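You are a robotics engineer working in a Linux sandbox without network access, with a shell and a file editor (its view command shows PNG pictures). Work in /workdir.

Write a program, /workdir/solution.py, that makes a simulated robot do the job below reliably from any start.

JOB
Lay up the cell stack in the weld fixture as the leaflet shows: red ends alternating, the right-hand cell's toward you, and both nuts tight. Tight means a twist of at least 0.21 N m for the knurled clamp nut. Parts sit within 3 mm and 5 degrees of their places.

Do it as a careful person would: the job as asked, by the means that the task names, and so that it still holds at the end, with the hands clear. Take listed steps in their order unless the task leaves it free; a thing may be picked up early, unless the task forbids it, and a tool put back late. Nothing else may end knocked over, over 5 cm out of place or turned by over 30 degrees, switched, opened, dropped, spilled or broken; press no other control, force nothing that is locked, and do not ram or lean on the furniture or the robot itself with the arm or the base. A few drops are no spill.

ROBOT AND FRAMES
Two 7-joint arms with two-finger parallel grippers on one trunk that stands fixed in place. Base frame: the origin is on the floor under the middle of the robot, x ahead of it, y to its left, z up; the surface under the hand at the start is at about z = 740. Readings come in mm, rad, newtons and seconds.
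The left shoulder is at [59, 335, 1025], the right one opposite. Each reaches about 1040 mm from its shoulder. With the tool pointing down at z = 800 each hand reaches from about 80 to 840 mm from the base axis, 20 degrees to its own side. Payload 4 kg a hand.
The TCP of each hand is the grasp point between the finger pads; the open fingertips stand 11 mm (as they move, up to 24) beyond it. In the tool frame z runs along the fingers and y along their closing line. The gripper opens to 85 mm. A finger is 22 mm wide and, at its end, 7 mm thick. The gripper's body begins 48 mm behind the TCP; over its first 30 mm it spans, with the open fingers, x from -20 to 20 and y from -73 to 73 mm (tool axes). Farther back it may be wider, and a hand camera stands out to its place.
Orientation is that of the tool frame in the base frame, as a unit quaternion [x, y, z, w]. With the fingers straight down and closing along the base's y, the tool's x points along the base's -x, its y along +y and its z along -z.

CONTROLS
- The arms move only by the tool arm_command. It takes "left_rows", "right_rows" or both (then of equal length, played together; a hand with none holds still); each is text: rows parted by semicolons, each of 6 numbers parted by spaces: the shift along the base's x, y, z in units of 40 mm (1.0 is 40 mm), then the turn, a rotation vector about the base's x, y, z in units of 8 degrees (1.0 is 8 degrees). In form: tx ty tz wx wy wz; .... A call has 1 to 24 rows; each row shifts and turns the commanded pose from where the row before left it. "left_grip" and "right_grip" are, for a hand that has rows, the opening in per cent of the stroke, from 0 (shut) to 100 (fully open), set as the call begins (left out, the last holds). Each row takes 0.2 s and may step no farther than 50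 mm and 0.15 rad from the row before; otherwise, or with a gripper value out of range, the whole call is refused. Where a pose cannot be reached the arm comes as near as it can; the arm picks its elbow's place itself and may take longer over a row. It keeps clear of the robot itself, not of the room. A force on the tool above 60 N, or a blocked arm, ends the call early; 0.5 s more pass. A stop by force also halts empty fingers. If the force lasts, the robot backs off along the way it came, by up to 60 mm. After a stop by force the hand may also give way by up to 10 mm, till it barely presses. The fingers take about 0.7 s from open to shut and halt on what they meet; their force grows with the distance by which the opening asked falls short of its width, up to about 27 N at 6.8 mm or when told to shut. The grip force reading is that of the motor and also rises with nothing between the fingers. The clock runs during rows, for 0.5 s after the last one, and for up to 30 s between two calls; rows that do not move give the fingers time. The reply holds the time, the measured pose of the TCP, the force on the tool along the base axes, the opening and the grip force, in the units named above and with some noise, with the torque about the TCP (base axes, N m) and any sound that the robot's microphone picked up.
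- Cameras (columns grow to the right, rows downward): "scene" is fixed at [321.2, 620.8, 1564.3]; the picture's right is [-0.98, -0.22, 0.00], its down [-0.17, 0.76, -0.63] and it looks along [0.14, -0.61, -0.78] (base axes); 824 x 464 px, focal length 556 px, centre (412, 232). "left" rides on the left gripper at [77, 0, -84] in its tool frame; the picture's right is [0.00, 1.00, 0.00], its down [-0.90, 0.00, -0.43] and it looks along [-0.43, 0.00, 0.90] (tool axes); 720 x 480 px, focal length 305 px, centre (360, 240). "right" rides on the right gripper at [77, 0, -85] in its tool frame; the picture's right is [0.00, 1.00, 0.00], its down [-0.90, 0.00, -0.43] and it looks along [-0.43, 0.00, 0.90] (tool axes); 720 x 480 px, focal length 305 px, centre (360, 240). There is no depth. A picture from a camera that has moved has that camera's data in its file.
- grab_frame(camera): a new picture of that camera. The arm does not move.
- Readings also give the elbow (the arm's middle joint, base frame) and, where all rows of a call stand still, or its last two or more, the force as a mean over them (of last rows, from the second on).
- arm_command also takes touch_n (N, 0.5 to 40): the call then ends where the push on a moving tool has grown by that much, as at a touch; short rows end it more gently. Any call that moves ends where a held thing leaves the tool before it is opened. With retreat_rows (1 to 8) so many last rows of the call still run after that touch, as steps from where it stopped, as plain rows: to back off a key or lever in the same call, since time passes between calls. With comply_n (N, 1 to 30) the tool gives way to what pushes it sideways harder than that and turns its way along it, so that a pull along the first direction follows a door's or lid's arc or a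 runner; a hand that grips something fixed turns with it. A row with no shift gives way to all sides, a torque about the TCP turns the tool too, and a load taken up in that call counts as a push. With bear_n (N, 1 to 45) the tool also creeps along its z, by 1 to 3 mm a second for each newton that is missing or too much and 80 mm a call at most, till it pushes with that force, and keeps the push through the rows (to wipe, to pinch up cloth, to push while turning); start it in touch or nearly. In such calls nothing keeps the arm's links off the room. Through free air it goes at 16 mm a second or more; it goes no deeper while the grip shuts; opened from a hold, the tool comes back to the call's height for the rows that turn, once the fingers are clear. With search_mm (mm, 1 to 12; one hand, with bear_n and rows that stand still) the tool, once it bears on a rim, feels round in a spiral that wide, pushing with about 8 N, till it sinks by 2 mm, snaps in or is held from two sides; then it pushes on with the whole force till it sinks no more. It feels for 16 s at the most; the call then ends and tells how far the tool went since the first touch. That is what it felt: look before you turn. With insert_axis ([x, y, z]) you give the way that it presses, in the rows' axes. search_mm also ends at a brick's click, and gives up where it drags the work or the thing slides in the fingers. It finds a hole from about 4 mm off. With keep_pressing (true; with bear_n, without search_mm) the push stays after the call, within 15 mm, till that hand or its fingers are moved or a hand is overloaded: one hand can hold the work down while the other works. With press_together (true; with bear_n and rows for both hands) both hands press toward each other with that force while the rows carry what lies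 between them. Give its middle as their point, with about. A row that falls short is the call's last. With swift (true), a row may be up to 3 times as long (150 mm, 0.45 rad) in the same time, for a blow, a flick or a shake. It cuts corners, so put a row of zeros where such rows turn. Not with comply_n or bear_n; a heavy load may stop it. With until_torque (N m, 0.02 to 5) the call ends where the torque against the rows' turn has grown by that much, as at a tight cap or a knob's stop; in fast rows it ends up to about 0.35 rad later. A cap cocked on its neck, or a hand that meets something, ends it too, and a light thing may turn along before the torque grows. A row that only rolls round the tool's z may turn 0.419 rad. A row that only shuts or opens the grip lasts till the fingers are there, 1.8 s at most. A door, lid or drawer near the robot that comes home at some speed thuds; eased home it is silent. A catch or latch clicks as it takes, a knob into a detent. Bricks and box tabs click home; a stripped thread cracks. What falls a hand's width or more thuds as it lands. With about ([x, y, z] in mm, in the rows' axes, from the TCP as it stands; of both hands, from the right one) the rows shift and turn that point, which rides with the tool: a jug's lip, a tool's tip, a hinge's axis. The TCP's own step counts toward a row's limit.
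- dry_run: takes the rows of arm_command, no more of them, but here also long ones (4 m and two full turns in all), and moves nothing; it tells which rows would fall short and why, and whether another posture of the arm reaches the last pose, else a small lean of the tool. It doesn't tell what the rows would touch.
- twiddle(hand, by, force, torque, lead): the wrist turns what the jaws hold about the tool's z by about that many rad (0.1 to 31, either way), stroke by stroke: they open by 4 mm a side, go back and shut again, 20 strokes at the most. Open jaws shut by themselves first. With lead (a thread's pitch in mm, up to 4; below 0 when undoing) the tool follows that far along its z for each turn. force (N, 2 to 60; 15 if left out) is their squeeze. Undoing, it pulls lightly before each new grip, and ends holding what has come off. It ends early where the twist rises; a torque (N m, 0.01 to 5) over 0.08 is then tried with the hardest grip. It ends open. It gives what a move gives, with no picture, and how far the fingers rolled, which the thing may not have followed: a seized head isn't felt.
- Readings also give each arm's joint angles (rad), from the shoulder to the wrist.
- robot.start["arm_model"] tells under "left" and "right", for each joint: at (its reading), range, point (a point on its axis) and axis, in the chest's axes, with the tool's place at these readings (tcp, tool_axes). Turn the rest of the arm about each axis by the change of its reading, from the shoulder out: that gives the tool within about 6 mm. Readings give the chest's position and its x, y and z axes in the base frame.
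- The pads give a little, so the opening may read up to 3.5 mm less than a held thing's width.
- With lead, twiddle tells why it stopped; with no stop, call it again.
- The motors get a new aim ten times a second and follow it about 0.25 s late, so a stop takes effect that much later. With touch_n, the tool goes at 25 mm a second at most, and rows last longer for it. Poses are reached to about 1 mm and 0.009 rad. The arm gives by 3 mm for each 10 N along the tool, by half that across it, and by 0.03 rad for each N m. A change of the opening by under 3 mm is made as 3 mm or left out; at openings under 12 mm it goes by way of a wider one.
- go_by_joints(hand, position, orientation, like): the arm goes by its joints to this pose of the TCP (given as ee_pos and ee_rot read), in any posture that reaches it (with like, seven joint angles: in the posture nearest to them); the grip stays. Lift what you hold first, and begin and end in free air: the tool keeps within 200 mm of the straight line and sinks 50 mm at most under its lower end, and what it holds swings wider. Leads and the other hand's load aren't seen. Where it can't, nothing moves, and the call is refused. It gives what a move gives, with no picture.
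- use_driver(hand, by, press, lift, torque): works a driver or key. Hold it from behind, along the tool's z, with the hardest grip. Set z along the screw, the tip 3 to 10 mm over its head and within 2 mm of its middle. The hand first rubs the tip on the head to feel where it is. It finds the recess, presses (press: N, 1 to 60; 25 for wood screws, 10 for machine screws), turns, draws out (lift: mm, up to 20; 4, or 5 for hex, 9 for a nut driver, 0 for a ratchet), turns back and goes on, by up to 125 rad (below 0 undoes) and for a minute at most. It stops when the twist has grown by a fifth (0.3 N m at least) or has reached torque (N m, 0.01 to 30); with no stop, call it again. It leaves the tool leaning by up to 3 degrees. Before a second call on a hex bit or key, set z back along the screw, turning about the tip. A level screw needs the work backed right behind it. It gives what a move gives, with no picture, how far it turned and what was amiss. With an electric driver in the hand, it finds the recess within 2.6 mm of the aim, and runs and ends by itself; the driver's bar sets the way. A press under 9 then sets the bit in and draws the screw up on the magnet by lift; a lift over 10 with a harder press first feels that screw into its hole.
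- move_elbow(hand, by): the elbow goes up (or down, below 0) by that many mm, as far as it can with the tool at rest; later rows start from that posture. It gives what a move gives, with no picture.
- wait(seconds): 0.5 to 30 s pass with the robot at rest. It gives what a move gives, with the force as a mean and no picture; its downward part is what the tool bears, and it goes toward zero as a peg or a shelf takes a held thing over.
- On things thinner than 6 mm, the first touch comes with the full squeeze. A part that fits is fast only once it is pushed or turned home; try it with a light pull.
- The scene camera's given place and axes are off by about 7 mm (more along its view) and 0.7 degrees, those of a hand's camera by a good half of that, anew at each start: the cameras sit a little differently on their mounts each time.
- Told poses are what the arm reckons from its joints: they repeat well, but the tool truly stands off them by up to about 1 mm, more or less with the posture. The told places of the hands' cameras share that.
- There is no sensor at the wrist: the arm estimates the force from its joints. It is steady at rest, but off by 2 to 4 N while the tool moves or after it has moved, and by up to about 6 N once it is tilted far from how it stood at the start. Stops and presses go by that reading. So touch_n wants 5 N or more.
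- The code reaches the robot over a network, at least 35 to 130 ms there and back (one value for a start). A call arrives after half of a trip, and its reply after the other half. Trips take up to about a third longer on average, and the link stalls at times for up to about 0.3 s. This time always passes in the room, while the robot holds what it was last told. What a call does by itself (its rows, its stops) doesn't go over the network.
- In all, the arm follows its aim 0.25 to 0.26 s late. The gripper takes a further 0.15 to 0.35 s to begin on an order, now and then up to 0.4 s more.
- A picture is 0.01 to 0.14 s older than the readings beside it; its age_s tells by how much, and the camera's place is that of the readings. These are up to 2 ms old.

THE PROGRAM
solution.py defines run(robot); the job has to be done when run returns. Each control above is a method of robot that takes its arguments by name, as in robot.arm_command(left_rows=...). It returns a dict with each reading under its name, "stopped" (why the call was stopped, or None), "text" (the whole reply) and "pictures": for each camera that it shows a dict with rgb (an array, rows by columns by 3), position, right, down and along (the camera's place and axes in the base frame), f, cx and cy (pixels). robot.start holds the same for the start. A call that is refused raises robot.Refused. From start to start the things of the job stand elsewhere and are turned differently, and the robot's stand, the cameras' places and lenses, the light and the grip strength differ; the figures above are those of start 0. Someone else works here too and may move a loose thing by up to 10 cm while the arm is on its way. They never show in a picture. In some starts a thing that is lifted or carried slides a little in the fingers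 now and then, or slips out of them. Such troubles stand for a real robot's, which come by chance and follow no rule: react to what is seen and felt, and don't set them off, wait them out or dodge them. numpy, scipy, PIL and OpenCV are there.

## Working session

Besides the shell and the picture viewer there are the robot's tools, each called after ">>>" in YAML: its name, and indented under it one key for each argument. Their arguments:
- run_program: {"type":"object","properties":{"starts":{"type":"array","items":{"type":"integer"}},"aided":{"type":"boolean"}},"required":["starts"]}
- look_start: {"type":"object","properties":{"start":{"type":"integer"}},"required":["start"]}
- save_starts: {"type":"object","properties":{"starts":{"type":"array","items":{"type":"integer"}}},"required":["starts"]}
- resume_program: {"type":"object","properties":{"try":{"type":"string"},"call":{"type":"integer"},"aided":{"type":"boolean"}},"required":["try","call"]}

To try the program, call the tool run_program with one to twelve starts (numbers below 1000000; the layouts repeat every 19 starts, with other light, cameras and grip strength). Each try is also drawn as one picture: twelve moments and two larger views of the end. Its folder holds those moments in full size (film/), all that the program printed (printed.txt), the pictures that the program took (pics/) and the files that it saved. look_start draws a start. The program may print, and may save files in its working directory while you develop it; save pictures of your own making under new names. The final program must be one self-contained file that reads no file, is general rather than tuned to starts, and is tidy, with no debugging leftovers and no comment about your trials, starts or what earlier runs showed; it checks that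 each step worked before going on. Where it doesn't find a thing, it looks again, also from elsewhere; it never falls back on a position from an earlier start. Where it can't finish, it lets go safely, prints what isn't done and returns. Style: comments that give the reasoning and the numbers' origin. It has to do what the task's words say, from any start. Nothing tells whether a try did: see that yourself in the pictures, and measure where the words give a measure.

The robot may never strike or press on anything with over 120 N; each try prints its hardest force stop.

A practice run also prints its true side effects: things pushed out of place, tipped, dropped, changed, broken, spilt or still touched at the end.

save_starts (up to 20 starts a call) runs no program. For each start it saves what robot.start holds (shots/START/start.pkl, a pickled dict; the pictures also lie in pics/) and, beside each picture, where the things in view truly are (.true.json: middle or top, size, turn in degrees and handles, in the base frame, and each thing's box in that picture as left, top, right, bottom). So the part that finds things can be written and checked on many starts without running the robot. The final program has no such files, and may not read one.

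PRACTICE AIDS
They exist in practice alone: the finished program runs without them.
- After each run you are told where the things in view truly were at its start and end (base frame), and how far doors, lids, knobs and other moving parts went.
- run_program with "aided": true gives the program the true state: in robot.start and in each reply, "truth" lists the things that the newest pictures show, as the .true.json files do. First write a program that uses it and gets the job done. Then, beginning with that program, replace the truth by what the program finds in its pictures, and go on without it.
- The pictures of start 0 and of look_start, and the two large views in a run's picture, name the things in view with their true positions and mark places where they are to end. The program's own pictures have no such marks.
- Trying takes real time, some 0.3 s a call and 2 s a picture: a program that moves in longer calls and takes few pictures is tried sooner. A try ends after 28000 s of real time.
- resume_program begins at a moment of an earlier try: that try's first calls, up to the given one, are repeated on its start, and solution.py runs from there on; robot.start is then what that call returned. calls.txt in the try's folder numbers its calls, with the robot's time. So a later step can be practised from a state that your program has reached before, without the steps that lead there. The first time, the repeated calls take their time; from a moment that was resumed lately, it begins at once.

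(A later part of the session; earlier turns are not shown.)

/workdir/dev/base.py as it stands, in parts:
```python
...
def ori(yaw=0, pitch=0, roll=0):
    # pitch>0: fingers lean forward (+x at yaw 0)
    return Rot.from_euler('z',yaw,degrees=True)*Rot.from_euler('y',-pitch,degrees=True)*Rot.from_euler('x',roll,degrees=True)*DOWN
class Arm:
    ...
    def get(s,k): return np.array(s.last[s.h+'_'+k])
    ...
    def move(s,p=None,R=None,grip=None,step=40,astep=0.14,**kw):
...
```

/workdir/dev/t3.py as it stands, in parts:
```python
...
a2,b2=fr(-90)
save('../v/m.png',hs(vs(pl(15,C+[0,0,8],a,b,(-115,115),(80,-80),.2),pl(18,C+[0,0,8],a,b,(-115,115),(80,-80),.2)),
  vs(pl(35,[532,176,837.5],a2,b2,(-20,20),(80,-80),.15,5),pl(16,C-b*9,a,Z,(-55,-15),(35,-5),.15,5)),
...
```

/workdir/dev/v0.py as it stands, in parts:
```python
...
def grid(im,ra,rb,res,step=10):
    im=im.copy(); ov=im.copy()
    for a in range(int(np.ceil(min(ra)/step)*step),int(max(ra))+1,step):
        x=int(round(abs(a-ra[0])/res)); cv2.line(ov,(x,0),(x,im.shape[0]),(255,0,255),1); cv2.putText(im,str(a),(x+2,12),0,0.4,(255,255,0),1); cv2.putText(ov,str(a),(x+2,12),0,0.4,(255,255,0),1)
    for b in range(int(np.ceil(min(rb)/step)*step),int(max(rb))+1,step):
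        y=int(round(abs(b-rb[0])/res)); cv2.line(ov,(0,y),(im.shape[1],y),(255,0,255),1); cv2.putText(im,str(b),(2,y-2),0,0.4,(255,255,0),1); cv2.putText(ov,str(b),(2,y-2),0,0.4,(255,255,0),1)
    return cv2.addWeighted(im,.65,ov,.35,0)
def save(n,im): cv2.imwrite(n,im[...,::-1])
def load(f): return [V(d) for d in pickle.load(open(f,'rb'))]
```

View /workdir/v/m.png

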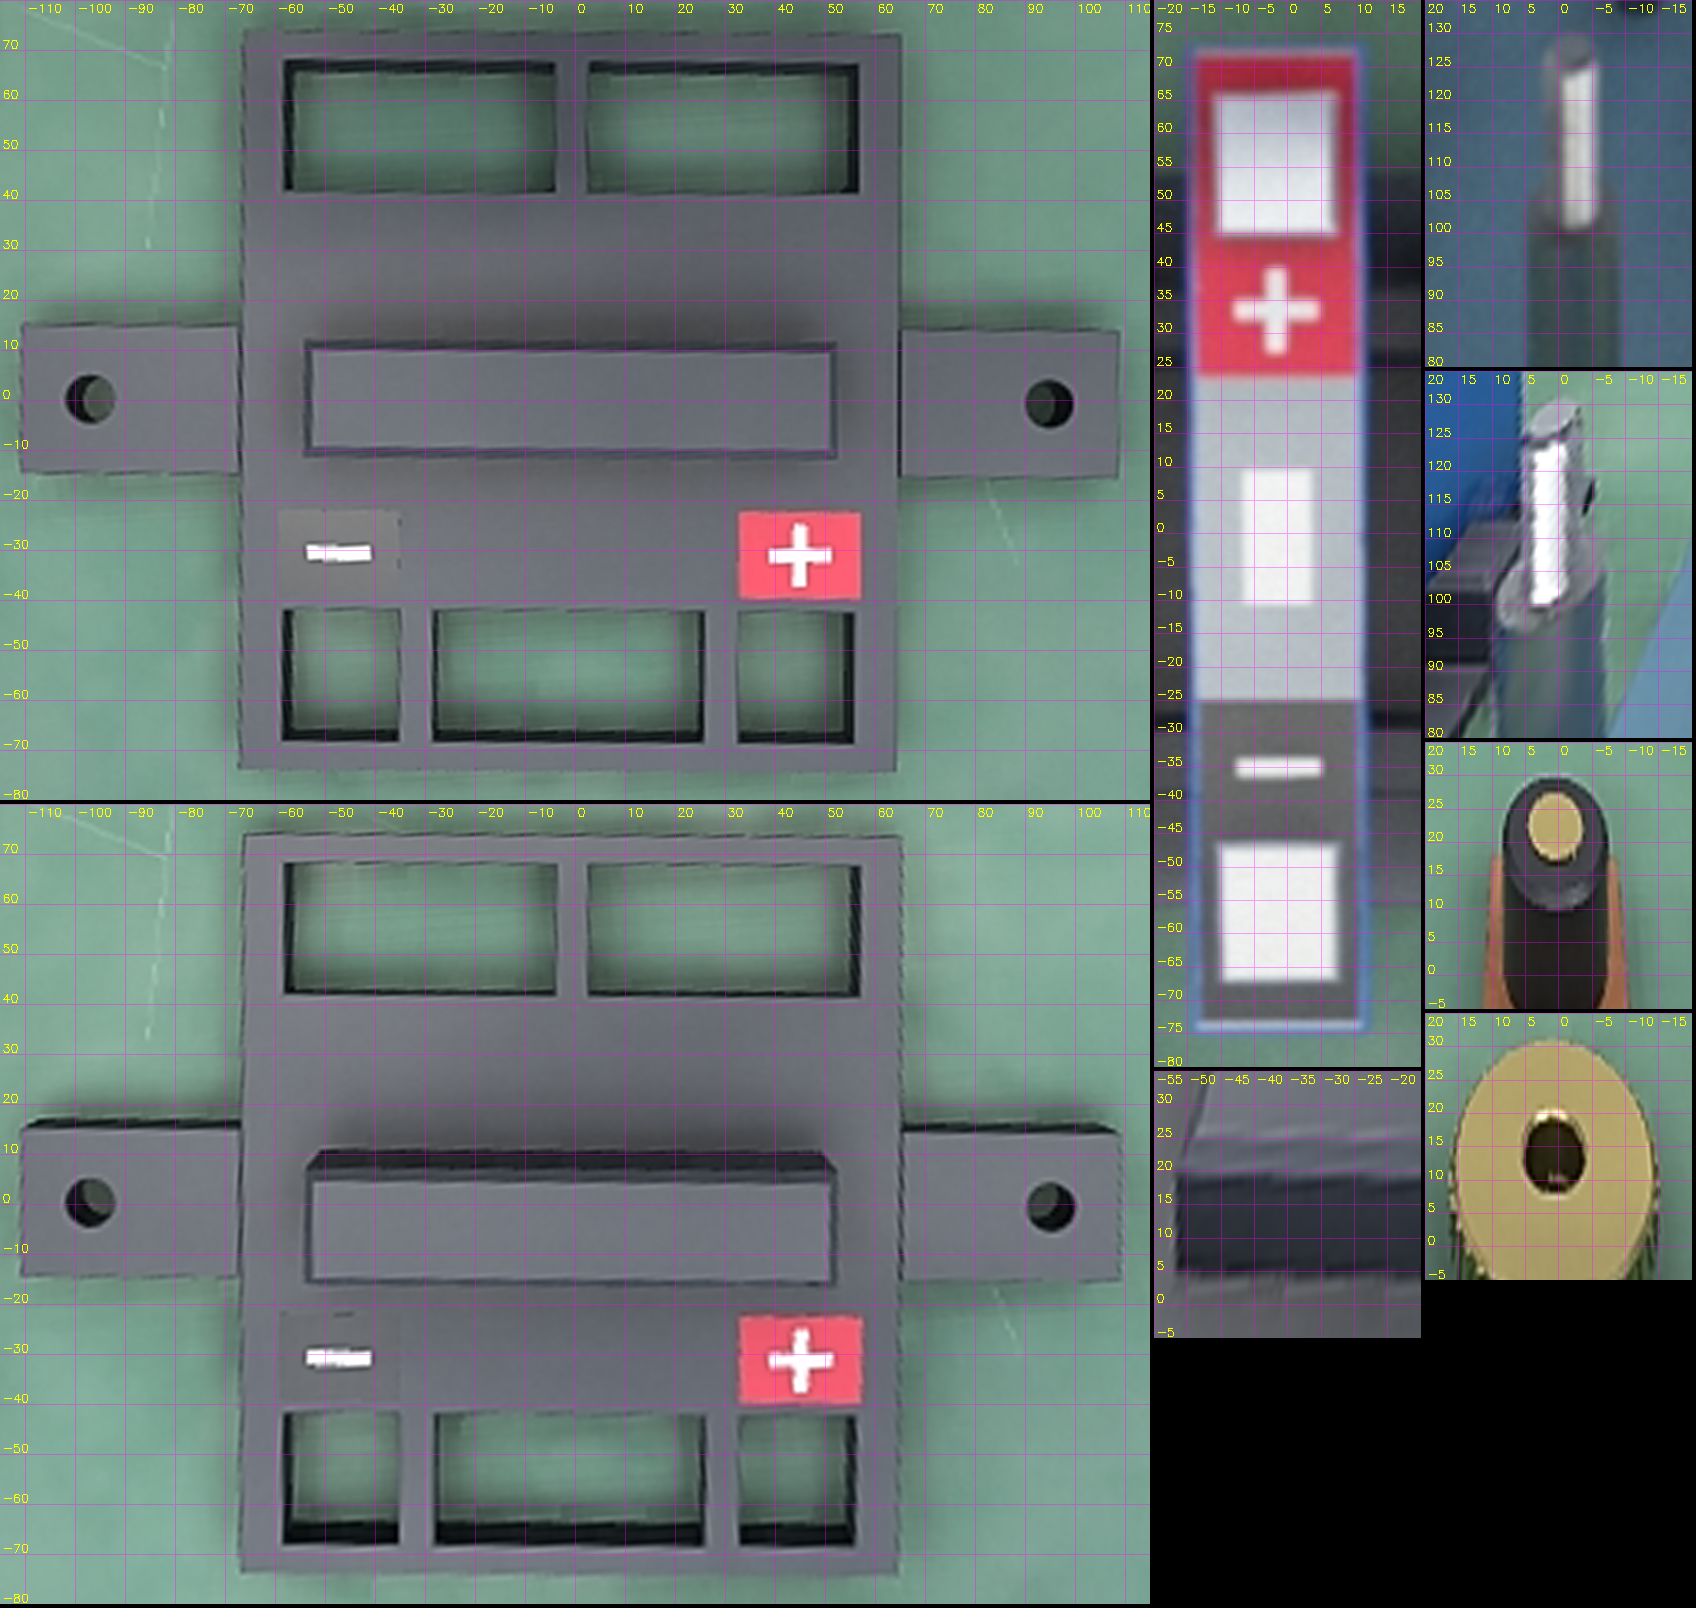

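```bash
cd /workdir/dev; cat > p10_core.py <<'EOF'
import itertools
import math

import cv2
import numpy as np
from scipy.spatial.transform import Rotation

X, Y, Z = np.eye(3)


# ---------------------------------------------------------------- poses (4 x 4, mm)

def pose(at=(0, 0, 0), yaw=0.0, pitch=0.0, roll=0.0):
    """A pose from a place and angles in degrees about z, then the new y, then the new x."""
    T = np.eye(4)
    T[:3, :3] = Rotation.from_euler('ZYX', [yaw, pitch, roll], degrees=True).as_matrix()
    T[:3, 3] = at
    return T


def nudge(six):
    """A small pose from a shift (mm) and a rotation vector (degrees)."""
    T = np.eye(4)
    T[:3, :3] = cv2.Rodrigues(np.radians(np.array(six[3:6], float)))[0]
    T[:3, 3] = six[:3]
    return T


def inv(T):
    out = np.eye(4)
    out[:3, :3] = T[:3, :3].T
    out[:3, 3] = -T[:3, :3].T @ T[:3, 3]
    return out


def carry(T, points):
    return np.asarray(points, float) @ T[:3, :3].T + T[:3, 3]


def shifted(T, by):
    """The pose moved along the base axes."""
    out = T.copy()
    out[:3, 3] += by
    return out


def turn_of(T):
    """The rotation vector of a pose, in degrees."""
    return Rotation.from_matrix(T[:3, :3]).as_rotvec(degrees=True)


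def yaw_of(T):
    return math.degrees(math.atan2(-T[0, 1], T[1, 1]))


def tilt_of(T):
    return math.degrees(math.acos(np.clip(T[2, 2], -1, 1)))


def wrap(angle, period=360.0):
    return (angle + period / 2) % period - period / 2


def norm(v):
    return float(np.linalg.norm(v))


def unit(v):
    return np.asarray(v, float) / norm(v)
EOF
cat > p20_shape.py <<'EOF'


# ---------------------------------------------------------------- shapes and edge fitting

class Shape:
    """The edges of a thing that show in pictures, and the solids that hide things behind it."""

    def __init__(self, step=3.0):
        self.step = step
        self.rows = np.zeros((0, 4, 3))     # point, tangent, normals of the two faces
        self.boxes = []                     # (low corner, high corner)
        self.rods = []                      # upright: (x, y, radius, z0, z1, outline shows)

    def _add(self, points, tangents, face_a, face_b):
        parts = np.broadcast_arrays(points, tangents, face_a, face_b)
        self.rows = np.concatenate([self.rows, np.stack(parts, 1)])

    def edge(self, a, b, face_a, face_b):
        a, b = np.array(a, float), np.array(b, float)
        count = max(3, round(norm(b - a) / self.step))
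        along = (np.arange(count)[:, None] + 1) / (count + 1)
        self._add(a + along * (b - a), unit(b - a), face_a, face_b)

    def frame(self, x, y, z, half_x, half_y):
        """The outline of a level rectangle that is seen from above."""
        for s in (-1, 1):
            self.edge((x - half_x, y + s * half_y, z), (x + half_x, y + s * half_y, z), Z, Z)
            self.edge((x + s * half_x, y - half_y, z), (x + s * half_x, y + half_y, z), Z, Z)

    def ring(self, x, y, z, radius):
        a = np.linspace(0, 2 * np.pi, max(12, round(6.3 * radius / self.step)), endpoint=False)
        out = np.stack([np.cos(a), np.sin(a), 0 * a], 1)
        self._add(np.array([x, y, z]) + radius * out, np.cross(Z, out), Z, Z)

    def solid(self, low, high):
        self.boxes.append((np.minimum(low, high).astype(float), np.maximum(low, high).astype(float)))

    def block(self, low, high):
        """A solid box with its twelve edges."""
        self.solid(low, high)
        ends, axes = np.array(self.boxes[-1]), np.eye(3)
        for i, j, k in ((0, 1, 2), (1, 2, 0), (2, 0, 1)):
            for sj, sk in itertools.product((0, 1), repeat=2):
                a, b = ends.copy()
                a[j] = b[j] = ends[sj, j]
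                a[k] = b[k] = ends[sk, k]
                self.edge(a, b, axes[j] * (2 * sj - 1), axes[k] * (2 * sk - 1))

    def rod(self, x, y, radius, z0, z1, outline=True):
        self.rods.append((x, y, radius, z0, z1, outline))

    def facing(self, eye):
        """Points and tangents of the edges that face an eye, all in the shape's own frame."""
        points, tangents, face_a, face_b = self.rows.transpose(1, 0, 2)
        to_eye = eye - points
        keep = ((to_eye * face_a).sum(1) > 0) | ((to_eye * face_b).sum(1) > 0)
        points, tangents = [points[keep]], [tangents[keep]]
        for x, y, radius, z0, z1, outline in self.rods:
            far = math.hypot(eye[0] - x, eye[1] - y)
            if outline and far > 2 * radius:
                z = np.arange(z0 + 2, z1 - 1, self.step)
                for side in (-1, 1):
                    a = math.atan2(eye[1] - y, eye[0] - x) + side * math.acos(radius / far)
                    points.append(np.c_[x + radius * math.cos(a) + 0 * z, y + radius * math.sin(a) + 0 * z, z])
                    tangents.append(np.tile(Z, (len(z), 1)))
        return np.concatenate(points), np.concatenate(tangents)

    def hides(self, eye, points, grow):
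        """Which points lie behind the solids (grown by so many mm), seen from the eye."""
        ray = points - eye
        ray = np.where(np.abs(ray) < 1e-9, 1e-9, ray)
        end = 1 - (1.0 + 2 * max(grow, 0)) / np.linalg.norm(ray, axis=1)
        hidden = np.zeros(len(points), bool)
        for low, high in self.boxes:
            a, b = (low - grow - eye) / ray, (high + grow - eye) / ray
            hidden |= np.maximum(np.minimum(a, b).max(1), 0) < np.minimum(np.maximum(a, b).min(1), end)
        for x, y, radius, z0, z1, _ in self.rods:
            off, flat = eye[:2] - (x, y), (ray[:, :2] ** 2).sum(1)
            mid = -(ray[:, :2] @ off) / flat
            half = np.sqrt(np.maximum(mid ** 2 - (off @ off - (radius + grow) ** 2) / flat, 0))
            a, b = (z0 - grow - eye[2]) / ray[:, 2], (z1 + grow - eye[2]) / ray[:, 2]
            hidden |= (np.maximum(np.maximum(mid - half, np.minimum(a, b)), 0)
                       < np.minimum(np.minimum(mid + half, np.maximum(a, b)), end))
        return hidden


class Edges:
    """The edges in one picture that may belong to a shape: the three strongest steps of
    colour on a short line across each of its visible edge points."""

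    def __init__(self, view, shape, T, reach, others=()):
        eye = view.camera[:3, 3]
        local_eye = carry(inv(T), eye)
        points, tangents = shape.facing(local_eye)
        world = carry(T, points)
        keep = view.shows(world, 3) & ~shape.hides(local_eye, points, -0.3)
        for other, where in others:
            back = inv(where)
            keep[keep] = ~other.hides(carry(back, eye), carry(back, world[keep]), 0.8)
        world, self.points = world[keep], points[keep]
        start = view.project(world)
        along = view.project(world + 0.5 * tangents[keep] @ T[:3, :3].T) - start
        along /= np.maximum(np.linalg.norm(along, axis=1, keepdims=True), 1e-9)
        self.normals = along[:, ::-1] * (1, -1)
        self.found = self.strength = np.zeros((0, 3))
        if not len(start):
            return
        # Half-pixel steps across the edge, averaged over 3 px along it against the grain.
        across = np.arange(-reach - 1.5, reach + 1.6, 0.5)
        line = start[:, None] + across[:, None] * self.normals[:, None]
        profile = sum(view.sample(line + s * along[:, None]) for s in (-1.2, 0, 1.2)) / 3
        slope = np.linalg.norm(profile[:, 2:] - profile[:, :-2], axis=2)
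        left, mid, right = slope[:, :-2], slope[:, 1:-1], slope[:, 2:]
        peaks = np.where((mid >= left) & (mid > right), mid, 0)
        place = across[2:-2] + 0.25 * (left - right) / np.minimum(left - 2 * mid + right, -1e-6)
        best = np.argsort(-peaks, axis=1)[:, :3]
        peaks = np.take_along_axis(peaks, best, 1)
        # A sharpened picture rings beside each edge, so weak steps next to strong ones count little.
        self.strength = peaks ** 2 / (peaks ** 2 + 8 ** 2 + (0.4 * peaks[:, :1]) ** 2)
        self.found = np.take_along_axis(place, best, 1) + (start * self.normals).sum(1)[:, None]

    def across(self, view, T):
        return (view.project(carry(T, self.points)) * self.normals).sum(1)


def fit(scene, spread, reaches, start=None):
    """Finds the numbers x for which scene(x), a list of (view, shape, pose, what may hide it),
    lies on the pictures' edges. spread tells how far each number may be from 0, and reaches how
    many pixels are searched in each round. Gives x and, for each entry, how well each of its
    visible edge points is met (0 to 1)."""
    spread = np.array(spread, float)
    x = np.zeros(len(spread)) if start is None else np.array(start, float)
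    for reach in reaches:
        edges = [Edges(view, shape, T, reach, others) for view, shape, T, others in scene(x)]

        def across(numbers):
            return np.concatenate([e.across(view, T) for e, (view, _, T, _) in zip(edges, scene(numbers))])

        found = np.concatenate([e.found for e in edges])
        strength = np.concatenate([e.strength for e in edges])
        base = across(x)
        slopes = np.stack([(across(x + d) - base) / 0.01 for d in 0.01 * np.eye(len(x))], 1)
        step = np.zeros(len(x))
        # Each point is drawn to the steps near it; "near" narrows as the fit closes in.
        for width in np.geomspace(0.6 * reach, max(0.6, 0.2 * reach), 8):
            miss = found - (base + slopes @ step)[:, None]
            like = strength * np.exp(-0.5 * (miss / width) ** 2)
            share = like / (like.sum(1, keepdims=True) + 0.15)
            # Neighbouring points share their errors, so each counts as good to 1.5 px only.
            weight, pull = share.sum(1) / 1.5 ** 2, (share * miss).sum(1) / 1.5 ** 2
            step += np.linalg.solve(slopes.T @ (slopes * weight[:, None]) + np.diag(spread ** -2),
                                    slopes.T @ pull - (x + step) / spread ** 2)
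        x = x + step
    miss = found - across(x)[:, None]
    met = (strength * np.exp(-0.5 * (miss / 0.8) ** 2)).max(1, initial=0)
    return x, np.split(met, np.cumsum([len(e.points) for e in edges])[:-1])
EOF
cat > dims.py <<'EOF'
exec(open('p10_core.py').read()); exec(open('p20_shape.py').read())
import pickle
np.set_printoptions(precision=2,suppress=True,linewidth=150)
from v0 import save, grid
class View:
    def __init__(s,d,k):
        p=d['pic']; s.rgb=p['rgb']; s.h=d['hand']; s.f=p['f']; s.c=np.array([p['cx']-.5,p['cy']-.5]); s.d=d
        s.told=np.eye(4); s.told[:3,3]=p['position']; s.told[:3,:3]=Rotation.from_matrix(np.array([p['right'],p['down'],p['along']]).T).as_matrix()
        s.img=cv2.GaussianBlur(s.rgb.astype(np.float32),(0,0),0.7); s.set(k)
        s.tool=np.eye(4); s.tool[:3,3]=d['read'][s.h+'_ee_pos']; s.tool[:3,:3]=Rotation.from_quat(d['read'][s.h+'_ee_rot']).as_matrix()
    def set(s,k): s.camera=s.told@nudge(k); s.back=inv(s.camera)
    def project(s,P):
        q=carry(s.back,P); return s.c+s.f*q[...,:2]/np.maximum(q[...,2:],1)
    def shows(s,P,m):
        uv=s.project(P); return (uv>m).all(-1)&(uv[...,0]<719-m)&(uv[...,1]<479-m)&~((uv[...,1]>285)&(abs(uv[...,0]-360)>95)&(abs(uv[...,0]-360)<150+(uv[...,1]-285)*1.8)&s.mask)
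    mask=True
    def sample(s,uv):
        uv=uv.astype(np.float32); return cv2.remap(s.img,uv[...,0],uv[...,1],cv2.INTER_CUBIC,borderMode=cv2.BORDER_REPLICATE)
def overlay(v,items,zoom=3,pad=15):
    im=cv2.resize(v.rgb,None,fx=zoom,fy=zoom,interpolation=cv2.INTER_CUBIC); A=[]
    for shape,T,others in items:
        e=Edges(v,shape,T,2,others); uv=v.project(carry(T,e.points)); A.append(uv)
        met=(e.strength*np.exp(-.5*((e.found-e.across(v,T)[:,None])/.8)**2)).max(1,initial=0)
        for p,m in zip(uv,met): cv2.circle(im,tuple(np.round(((p+.5)*zoom-.5)*16).astype(int)),22,(0,255,0) if m>.4 else (255,0,255),-1,cv2.LINE_AA,4)
    A=np.concatenate(A)
    if not len(A): return im[:10,:10]
    lo=np.maximum(A.min(0)-pad,0).astype(int)*zoom; hi=(A.max(0)+pad).astype(int)*zoom
    return im[lo[1]:hi[1],lo[0]:hi[0]][::-1,::-1]
def vs(*ims):
    w=max(i.shape[1] for i in ims); return np.vstack([np.pad(i,((0,4),(0,w-i.shape[1]),(0,0))) for i in ims])
def hs(*ims):
    w=max(i.shape[0] for i in ims); return np.hstack([np.pad(i,((0,w-i.shape[0]),(0,4),(0,0))) for i in ims])
K={'right':np.array([2.94,-2.29,-1.05,0.15*.2865,0.62*.2865,-0.25*.2865]),'left':np.array([-2.56,0.21,3.02,0.0,-0.83*.2865,-1.94*.2865])}
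D=[View(d,K[d['hand']]) for d in pickle.load(open('../runs/004_start1/data.pkl','rb'))]
def dimfit(make,p0,T0,views,reaches=(4,3,2,2),free=(2,2,1e-4,1e-4,1e-4,2),sig=2.):
    """fit named sizes; points are followed through a shape rebuilt with the same sampling"""
    names=list(p0); p=np.array([p0[n] for n in names],float); x=np.zeros(6)
    from scipy.optimize import least_squares
    for reach in reaches:
        sh=make(**dict(zip(names,p))); T=T0@nudge(x)
        counts=[]; oe=Shape.edge
        E=[Edges(v,sh,T,reach) for v in views]
        def pts(q,v,T): 
            return make(**dict(zip(names,q))).facing(carry(inv(T),v.camera[:3,3]))[0]
        # derivative of each point by each size, by nearest neighbour
        from scipy.spatial import cKDTree
        dP=[]
        shs=[make(**dict(zip(names,p+1e-4*d))) for d in np.eye(len(p))]
        for v,e in zip(views,E):
            eye=carry(inv(T),v.camera[:3,3]); J=[]
            for s2 in shs:
                Q=s2.facing(eye)[0]; d=(Q[cKDTree(Q).query(e.points)[1]]-e.points)/1e-4 if len(e.points) else e.points; d[np.abs(d).max(1,initial=0)>5]=0; J.append(d)
            dP.append(np.stack(J,-1))
        def ac(z): return np.concatenate([(v.project(carry(T0@nudge(z[:6]),e.points+J@z[6:]))*e.normals).sum(1) for v,e,J in zip(views,E,dP)])
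        z=np.r_[x,0*p]; found=np.concatenate([e.found for e in E]); st=np.concatenate([e.strength for e in E])
        base=ac(z); S=np.stack([(ac(z+d)-base)/.01 for d in .01*np.eye(len(z))],1); sp=np.r_[free,0*p+sig]; step=0*z
        for w in np.geomspace(.6*reach,.6,10):
            miss=found-(base+S@step)[:,None]; like=st*np.exp(-.5*(miss/w)**2); share=like/(like.sum(1,keepdims=True)+.15)
            H=S.T@(S*share.sum(1)[:,None])+np.diag(sp**-2.)
            step+=np.linalg.solve(H,S.T@(share*miss).sum(1)-(z+step)/sp**2)
        x=x+step[:6]; p=p+step[6:]
    sd=np.sqrt(np.diag(np.linalg.inv(H)))[6:]
    T=T0@nudge(x); print(make.__name__,T[:3,3],round(yaw_of(T),2),'met %.2f'%like.max(1).mean(),' '.join('%s=%.2f(%.2f)'%t for t in zip(names,p,sd)))
    return make(**dict(zip(names,p))),T
EOF
cat > t4.py <<'EOF'
from dims import *
def fixture(bx,by,bz,sx,sy,sz,sr,cin,cout,cy,cz,cz2,s1,s2,s3,w,py,pr,pz,tr,tz,fz):
    s=Shape(3)
    s.frame(0,0,bz,bx,by); s.solid((-bx,-by,0),(bx,by,bz))
    for a in(-1,1):
        for b in(-1,1): s.ring(a*sx,b*sy,sz,sr)
        s.solid((a*cin,-cy,0),(a*cout,cy,cz))
        s.edge((a*cout,-cy,cz2),(a*cout,cy,cz2),Z,a*X); s.edge((a*cout,-cy,fz),(a*cout,cy,fz),a*X,a*X)
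        for b in(-1,1):
            s.edge((a*cin,b*cy,cz),(a*cout,b*cy,cz),Z,b*Y)
            s.edge((a*cout,b*cy,fz),(a*cout,b*cy,cz),a*X,b*Y)
            for y0,y1 in((w,s1-w),(s1+w,s2),(s3,cy)):
                s.edge((a*cin,b*y0,cz),(a*cin,b*y1,cz),Z,-a*X); s.edge((a*cin,b*y0,fz),(a*cin,b*y1,fz),-a*X,-a*X)
                for y in(y0,y1): s.edge((a*cin,b*y,fz),(a*cin,b*y,cz),-a*X,-a*X)
        s.rod(0,a*py,pr,fz,pz); s.rod(0,a*py,tr,pz,tz); s.ring(0,a*py,pz,pr); s.ring(0,a*py,tz,tr)
    return s
def carrier(hx,hy,z,ex,ey,oy,orad,wx,wh,by,bh,ly,lh,gx,gy,gz,lx,lw,lv,lu):
    s=Shape(3); s.solid((-hx,-hy,0),(hx,hy,z)); s.solid((-gx,-gy,0),(gx,gy,gz)); s.frame(0,0,gz,gx,gy)
    for a in(-1,1):
        s.edge((a*hx,-hy,z),(a*hx,hy,z),Z,Z); s.edge((-ex,a*ey,z),(ex,a*ey,z),Z,Z); s.ring(0,a*oy,z,orad)
        for b in(-1,1): s.edge((b*ex,a*hy,z),(b*hx,a*hy,z),Z,Z); s.edge((b*ex,a*hy,z),(b*ex,a*ey,z),Z,Z)
        s.frame(wx,a*by,z,wh,bh); s.frame(-wx,a*ly,z,wh,lh)
    s.frame(-wx,0,z,wh,bh); s.frame(lx,lv,z,lw,lu)
    return s
def cell(hx,hy,z,tx,th,tw,tz,m,vx,vy):
    s=Shape(3); s.block((-hx,-hy,0),(hx,hy,z)); s.frame(0,0,z,vx,vy)
    for a in(-1,1):
        s.frame(a*tx,0,tz,th,tw); s.solid((a*tx-th,-tw,z),(a*tx+th,tw,tz)); s.edge((a*m,-12,z),(a*m,12,z),Z,Z)
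    return s
def nut(r,z,h,r2,z0):
    s=Shape(2); s.ring(0,0,z,r); s.ring(0,0,z,h); s.rod(0,0,r2,z0,z); return s
def lug(hx,hy,z,r,z1,r2,z2):
    s=Shape(1.5); s.frame(0,0,z,hx,hy); s.rod(0,0,r,z,z1); s.ring(0,0,z2,r2); s.ring(0,0,z1,r); return s
def bridge(hx,hy,z,gx,gy,gz):
    s=Shape(2); s.frame(0,0,z,hx,hy); s.block((-gx,-gy,z),(gx,gy,gz)); return s
if __name__=='__main__':
  V=[D[i] for i in [*range(15),22,23,25,26]]
  sh,T=dimfit(fixture,dict(bx=96,by=116,bz=14,sx=86,sy=106,sz=14.4,sr=4,cin=75,cout=92,cy=81,cz=54,cz2=54,s1=30.7,s2=60.3,s3=69.5,w=2.1,py=96,pr=6.5,pz=104,tr=4,tz=127,fz=14),pose([496.87,-63.95,740]),V)
  A=hs(overlay(D[2],[(sh,T,())],2),overlay(D[6],[(sh,T,())],2))
  sh,T=dimfit(carrier,dict(hx=74,hy=65.5,z=8,ex=15,ey=110,oy=96,orad=5,wx=55,wh=13.2,by=30.3,bh=27.2,ly=45.5,lh=11.7,gx=10,gy=48,gz=26,lx=-31,lw=8.5,lv=-45.5,lu=12),pose([353.7,-331.5,740],-3.2),D[15:19])
  B=[overlay(D[16],[(sh,T,())],2)]
  sh,T=dimfit(cell,dict(hx=74,hy=13,z=91.5,tx=55,th=10,tw=8.5,tz=95,m=24.5,vx=10,vy=5),pose([531,177.5,746]),D[32:36]+[D[27],D[31]])
  B.append(overlay(D[33],[(sh,T,())],3))
  sh,T=dimfit(nut,dict(r=14.5,z=15,h=4.3,r2=15,z0=6),pose([315.5,-96.5,740]),D[22:27])
  C=[overlay(D[i],[(sh,T,())],4) for i in(23,25)]
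  sh,T=dimfit(lug,dict(hx=12,hy=10.5,z=1.5,r=7.5,z1=20,r2=4,z2=22),pose([285.5,-2.5,740],-1),D[22:27])
  C+=[overlay(D[i],[(sh,T,())],4) for i in(22,25)]
  sh,T=dimfit(bridge,dict(hx=12,hy=26,z=1.5,gx=11,gy=7,gz=20),pose([361.5,160,740],17-90),D[36:39]+[D[25]])
  C+=[overlay(D[i],[(sh,T,())],4) for i in(36,38)]
  save('../v/m.png',vs(A,hs(*B),hs(*C)))
EOF
python3 t4.py
```

```text
fixture [496.88 -63.94 740.  ] 0.0 met 0.69 bx=96.36(0.03) by=116.35(0.03) bz=13.20(0.06) sx=86.05(0.06) sy=106.04(0.06) sz=14.35(0.11) sr=3.71(0.04) cin=74.76(0.02) cout=91.95(0.02) cy=79.90(0.03) cz=58.47(0.05) cz2=58.13(0.04) s1=30.35(0.03) s2=58.98(0.05) s3=67.86(0.05) w=1.93(0.02) py=95.96(0.03) pr=6.91(0.02) pz=104.20(0.11) tr=3.30(0.03) tz=128.15(0.10) fz=13.53(0.06)
carrier [ 353.91 -332.02  740.  ] -3.29 met 0.67 hx=73.91(0.05) hy=65.96(0.05) z=8.04(0.08) ex=14.72(0.06) ey=110.09(0.10) oy=95.93(0.12) orad=4.79(0.08) wx=54.94(0.04) wh=13.27(0.04) by=30.33(0.07) bh=27.31(0.06) ly=45.47(0.07) lh=11.85(0.07) gx=9.00(0.05) gy=47.98(0.12) gz=24.86(0.17) lx=-30.47(0.11) lw=8.67(0.11) lv=-46.19(0.13) lu=12.15(0.12)
cell [531.45 177.23 746.  ] 0.29 met 0.46 hx=73.72(0.06) hy=13.10(0.04) z=92.31(0.08) tx=55.13(0.08) th=10.19(0.07) tw=8.63(0.07) tz=95.48(0.14) m=24.37(0.09) vx=10.18(0.15) vy=5.11(0.10)
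nut [315.29 -97.2  740.  ] 0.0 met 0.58 r=14.64(0.04) z=14.67(0.10) h=4.45(0.08) r2=14.15(0.13) z0=6.00(2.00)
lug [286.28  -3.42 740.  ] -1.06 met 0.77 hx=11.87(0.05) hy=10.41(0.05) z=2.12(0.11) r=7.92(0.03) z1=20.34(0.10) r2=3.99(0.06) z2=22.25(0.13)
bridge [360.97 159.26 740.  ] -73.41 met 0.59 hx=12.10(0.05) hy=26.29(0.07) z=2.65(0.10) gx=12.11(0.05) gy=8.08(0.05) gz=17.93(0.11)
```

View /workdir/v/m.png

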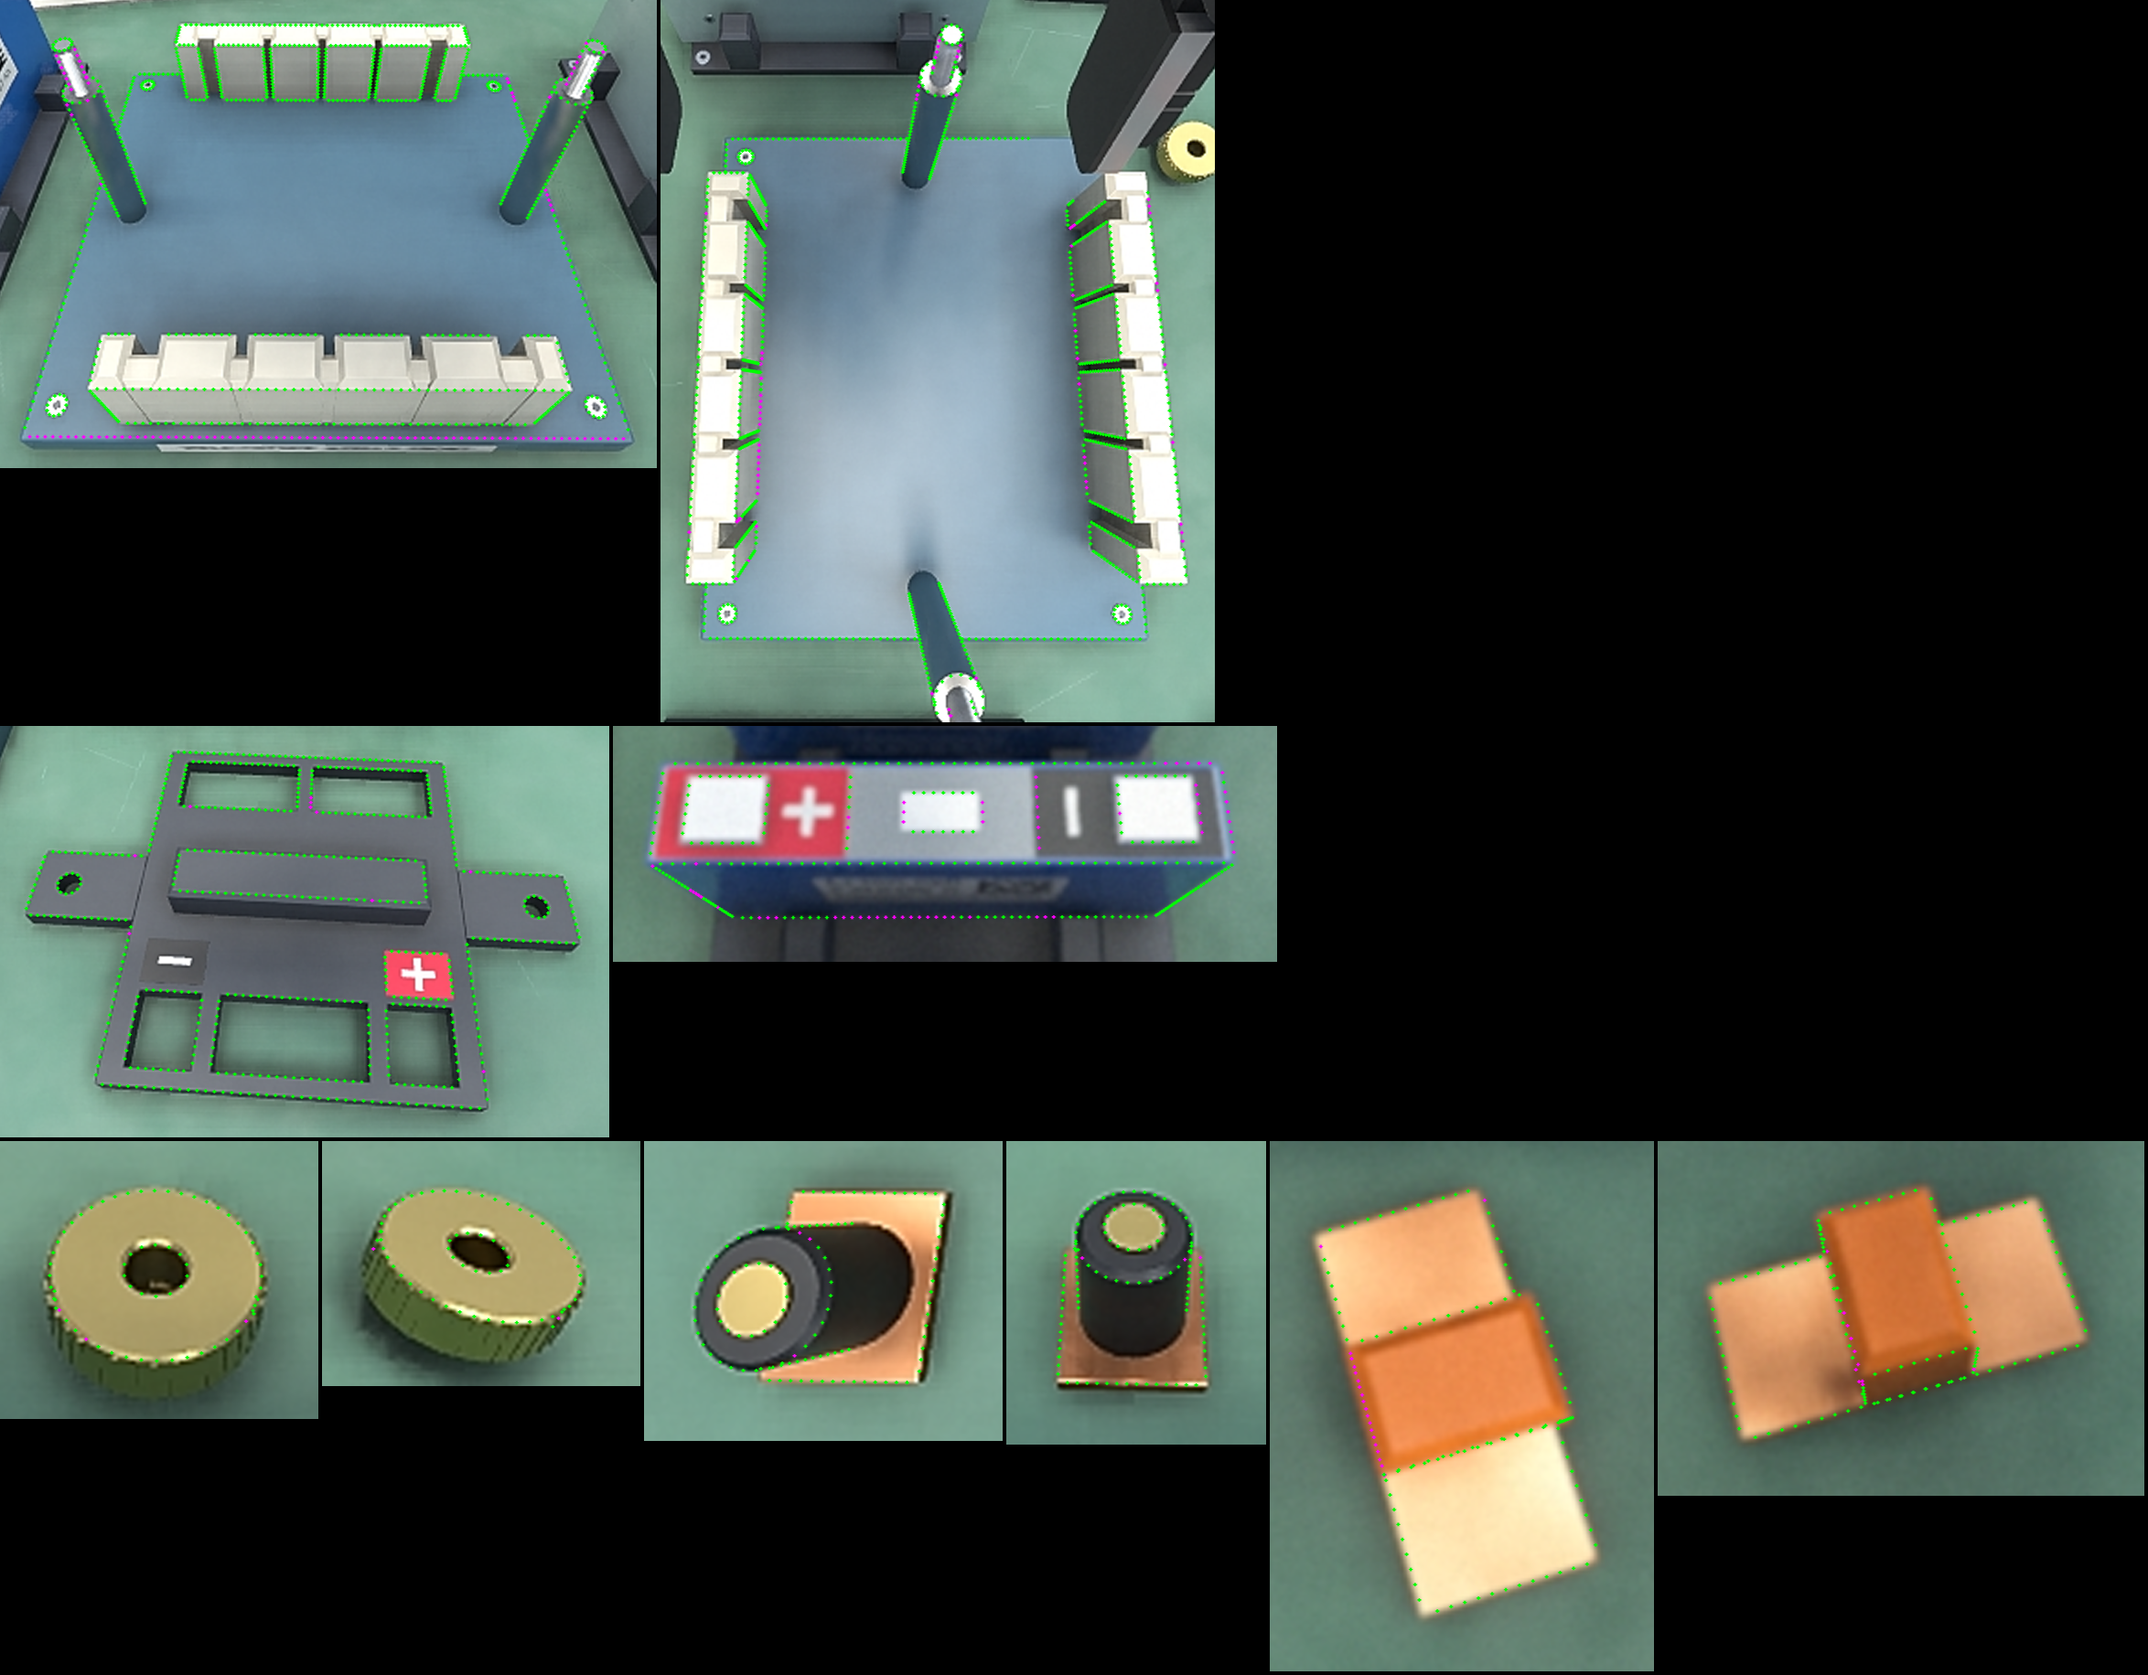

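```bash
cd /workdir/dev
cat > t5.py <<'EOF'
from dims import *
M={}
for h in('right','left'):
    V=[v for v in D if v.h==h]
    A=np.concatenate([np.c_[v.tool[:3,:3],np.eye(3)] for v in V]); b=np.concatenate([v.told[:3,3]-v.tool[:3,3] for v in V])
    s=np.linalg.lstsq(A,b,rcond=None)[0]; print(h,s,(A@s-b).std())
    Rm=Rotation.from_matrix([v.tool[:3,:3].T@v.told[:3,:3] for v in V]).mean(); print(Rm.as_matrix().round(4).tolist())
    m=np.eye(4); m[:3,:3]=Rm.as_matrix(); m[:3,3]=s[:3]; M[h]=m
from v0 import grid
def pl(v,o,a,b,ra,rb,res):
    A=np.arange(ra[0],ra[1],res*np.sign(ra[1]-ra[0])); B=np.arange(rb[0],rb[1],res*np.sign(rb[1]-rb[0]))
    P=np.array(o,float)+A[None,:,None]*a+B[:,None,None]*b
    uv=v.project(carry(v.told@inv(M[v.h]),P)).astype(np.float32)
    im=cv2.remap(v.rgb,uv[...,0],uv[...,1],cv2.INTER_CUBIC)
    return grid((255*(im/255.)**.6).astype(np.uint8),ra,rb,res,5)
if __name__=='__main__':
  save('../v/m.png',vs(*[hs(pl(D[i],[11,0,0],Y,Z,(-65,-30),(-40,20),.1),pl(D[i],[0,-42.5,0],X,Z,(20,-20),(-40,20),.1),pl(D[i],[0,42.5,0],X,Z,(-20,20),(-40,20),.1),pl(D[i],[11,0,0],Y,Z,(30,65),(-40,20),.1)) for i in (17,36)]))
EOF
python3 t5.py
```

```text
right [ 76.85  -0.01 -84.4   -0.62   0.73  -0.64] 0.1729937280918522
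[[-0.0018, -0.9027, -0.4302], [1.0, -0.0017, -0.0005], [-0.0003, -0.4302, 0.9028]]
left [ 76.86  -0.1  -84.69  -0.33   0.07   0.17] 0.1624497124523777
[[-0.0022, -0.9027, -0.4303], [1.0, -0.002, -0.0009], [-0.0001, -0.4303, 0.9027]]
```

View /workdir/v/m.png

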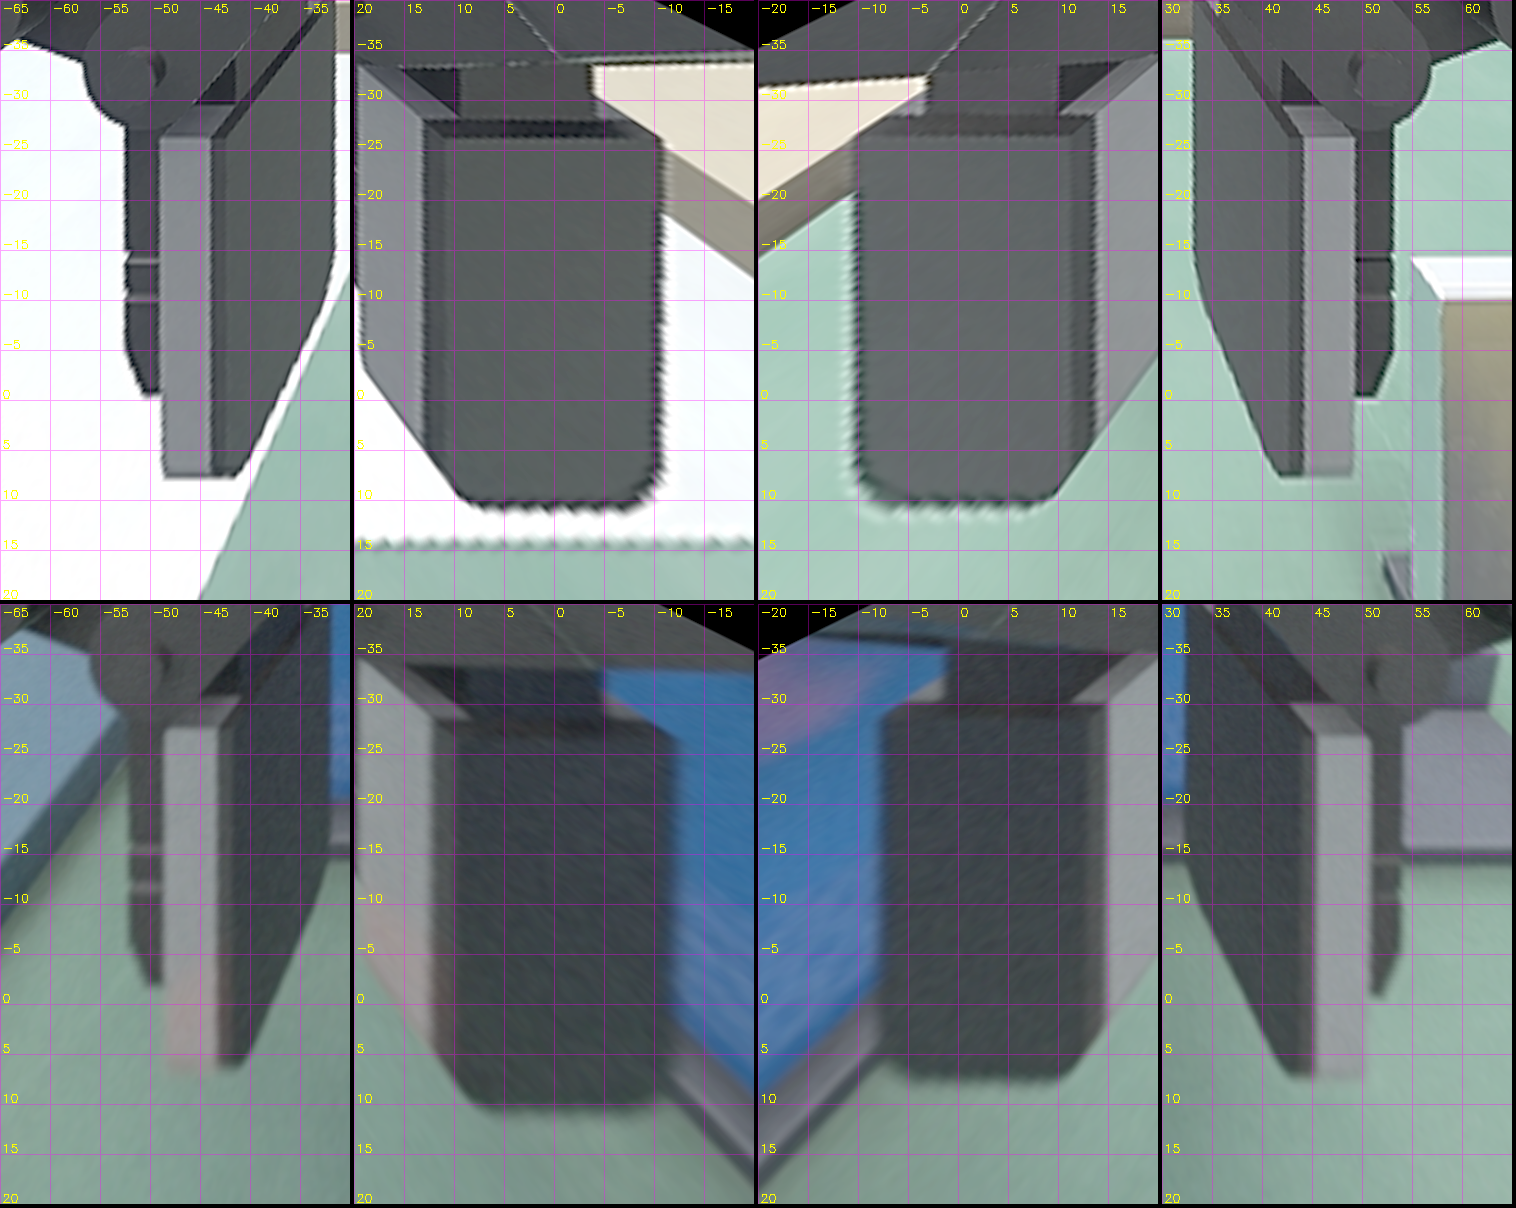

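```bash
cd /workdir; cat > dev/e3.py <<'EOF'
def run(robot):
    np.set_printoptions(precision=2,suppress=True,linewidth=200)
    R=Arm(robot,'right')
    R.move([450,-200,950],ori(0,0))
    p0=R.pos; r0=R.rot; tot=np.zeros(6)
    def rel(d,n=1,still=0,**kw):
        nonlocal tot
        d=np.array(d,float); row=' '.join('%.6f'%v for v in [*(d[:3]/n/40),*(d[3:]/n/8)])
        t=R.last['t']
        R.last=robot.arm_command(right_rows=';'.join([row]*n+['0 0 0 0 0 0']*still),**kw); tot+=d
        print(d,'err',R.pos-p0-tot[:3],(R.rot*r0.inv()).as_rotvec(degrees=True)-tot[3:],'F',R.get('wrist_force'),'dt %.2f'%(R.last['t']-t),R.last['stopped'])
    for i in range(3): rel([0]*6)
    for i in range(5): rel([0,.3,0,0,0,0])
    for i in range(3): rel([0,-.3,0,0,0,0])
    for i in range(4): rel([0,0,0,0,0,.15])
    for i in range(3): rel([0,0,0,0,0,-.2])
    for i in range(3): rel([0,0,0,.15,0,0])
    for i in range(3): rel([0,0,0,-.15,0,0])
    for i in range(3): rel([.5,0,0,0,0,0])
    for i in range(2):
        rel([0,100,0,0,0,0],3); rel([0]*6); rel([0,-100,0,0,0,0],3,2); rel([0]*6)
    rel([0,0,-50,0,0,0],10); rel([0,0,50,0,0,0],10)
    rel([0,0,-5,0,0,0],1);rel([0,0,-5,0,0,0],1);rel([0,0,-5,0,0,0],1)
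    R.move([390,-170,800],ori(0,0),grip=0); print(R.pos,R.get('width'))
    for g in (0,10,20,30,25,50,100,15):
        t=R.last['t']; R.last=robot.arm_command(right_rows='0 0 0 0 0 0',right_grip=g); print(g,R.get('width'),R.get('finger_force'),R.last['t']-t)
    p0=R.pos; tot[:]=0
    rel([0,0,-45,0,0,0],20,touch_n=5); print(R.pos,R.last['text'])
    rel([0]*6,3); print(R.pos)
    rel([0,0,10,0,0,0],2);print(R.pos)
    rel([0,0,-15,0,0,0],15,touch_n=8);print(R.pos)
    rel([0]*6,3); print(R.pos)
    rel([0,0,-2,0,0,0],2,3);print(R.pos)
    rel([0,0,-2,0,0,0],2,3);print(R.pos)
    rel([0,0,20,0,0,0],2);print(R.pos)
EOF
cat dev/base.py dev/e3.py > solution.py
```

```text
(no output)
```

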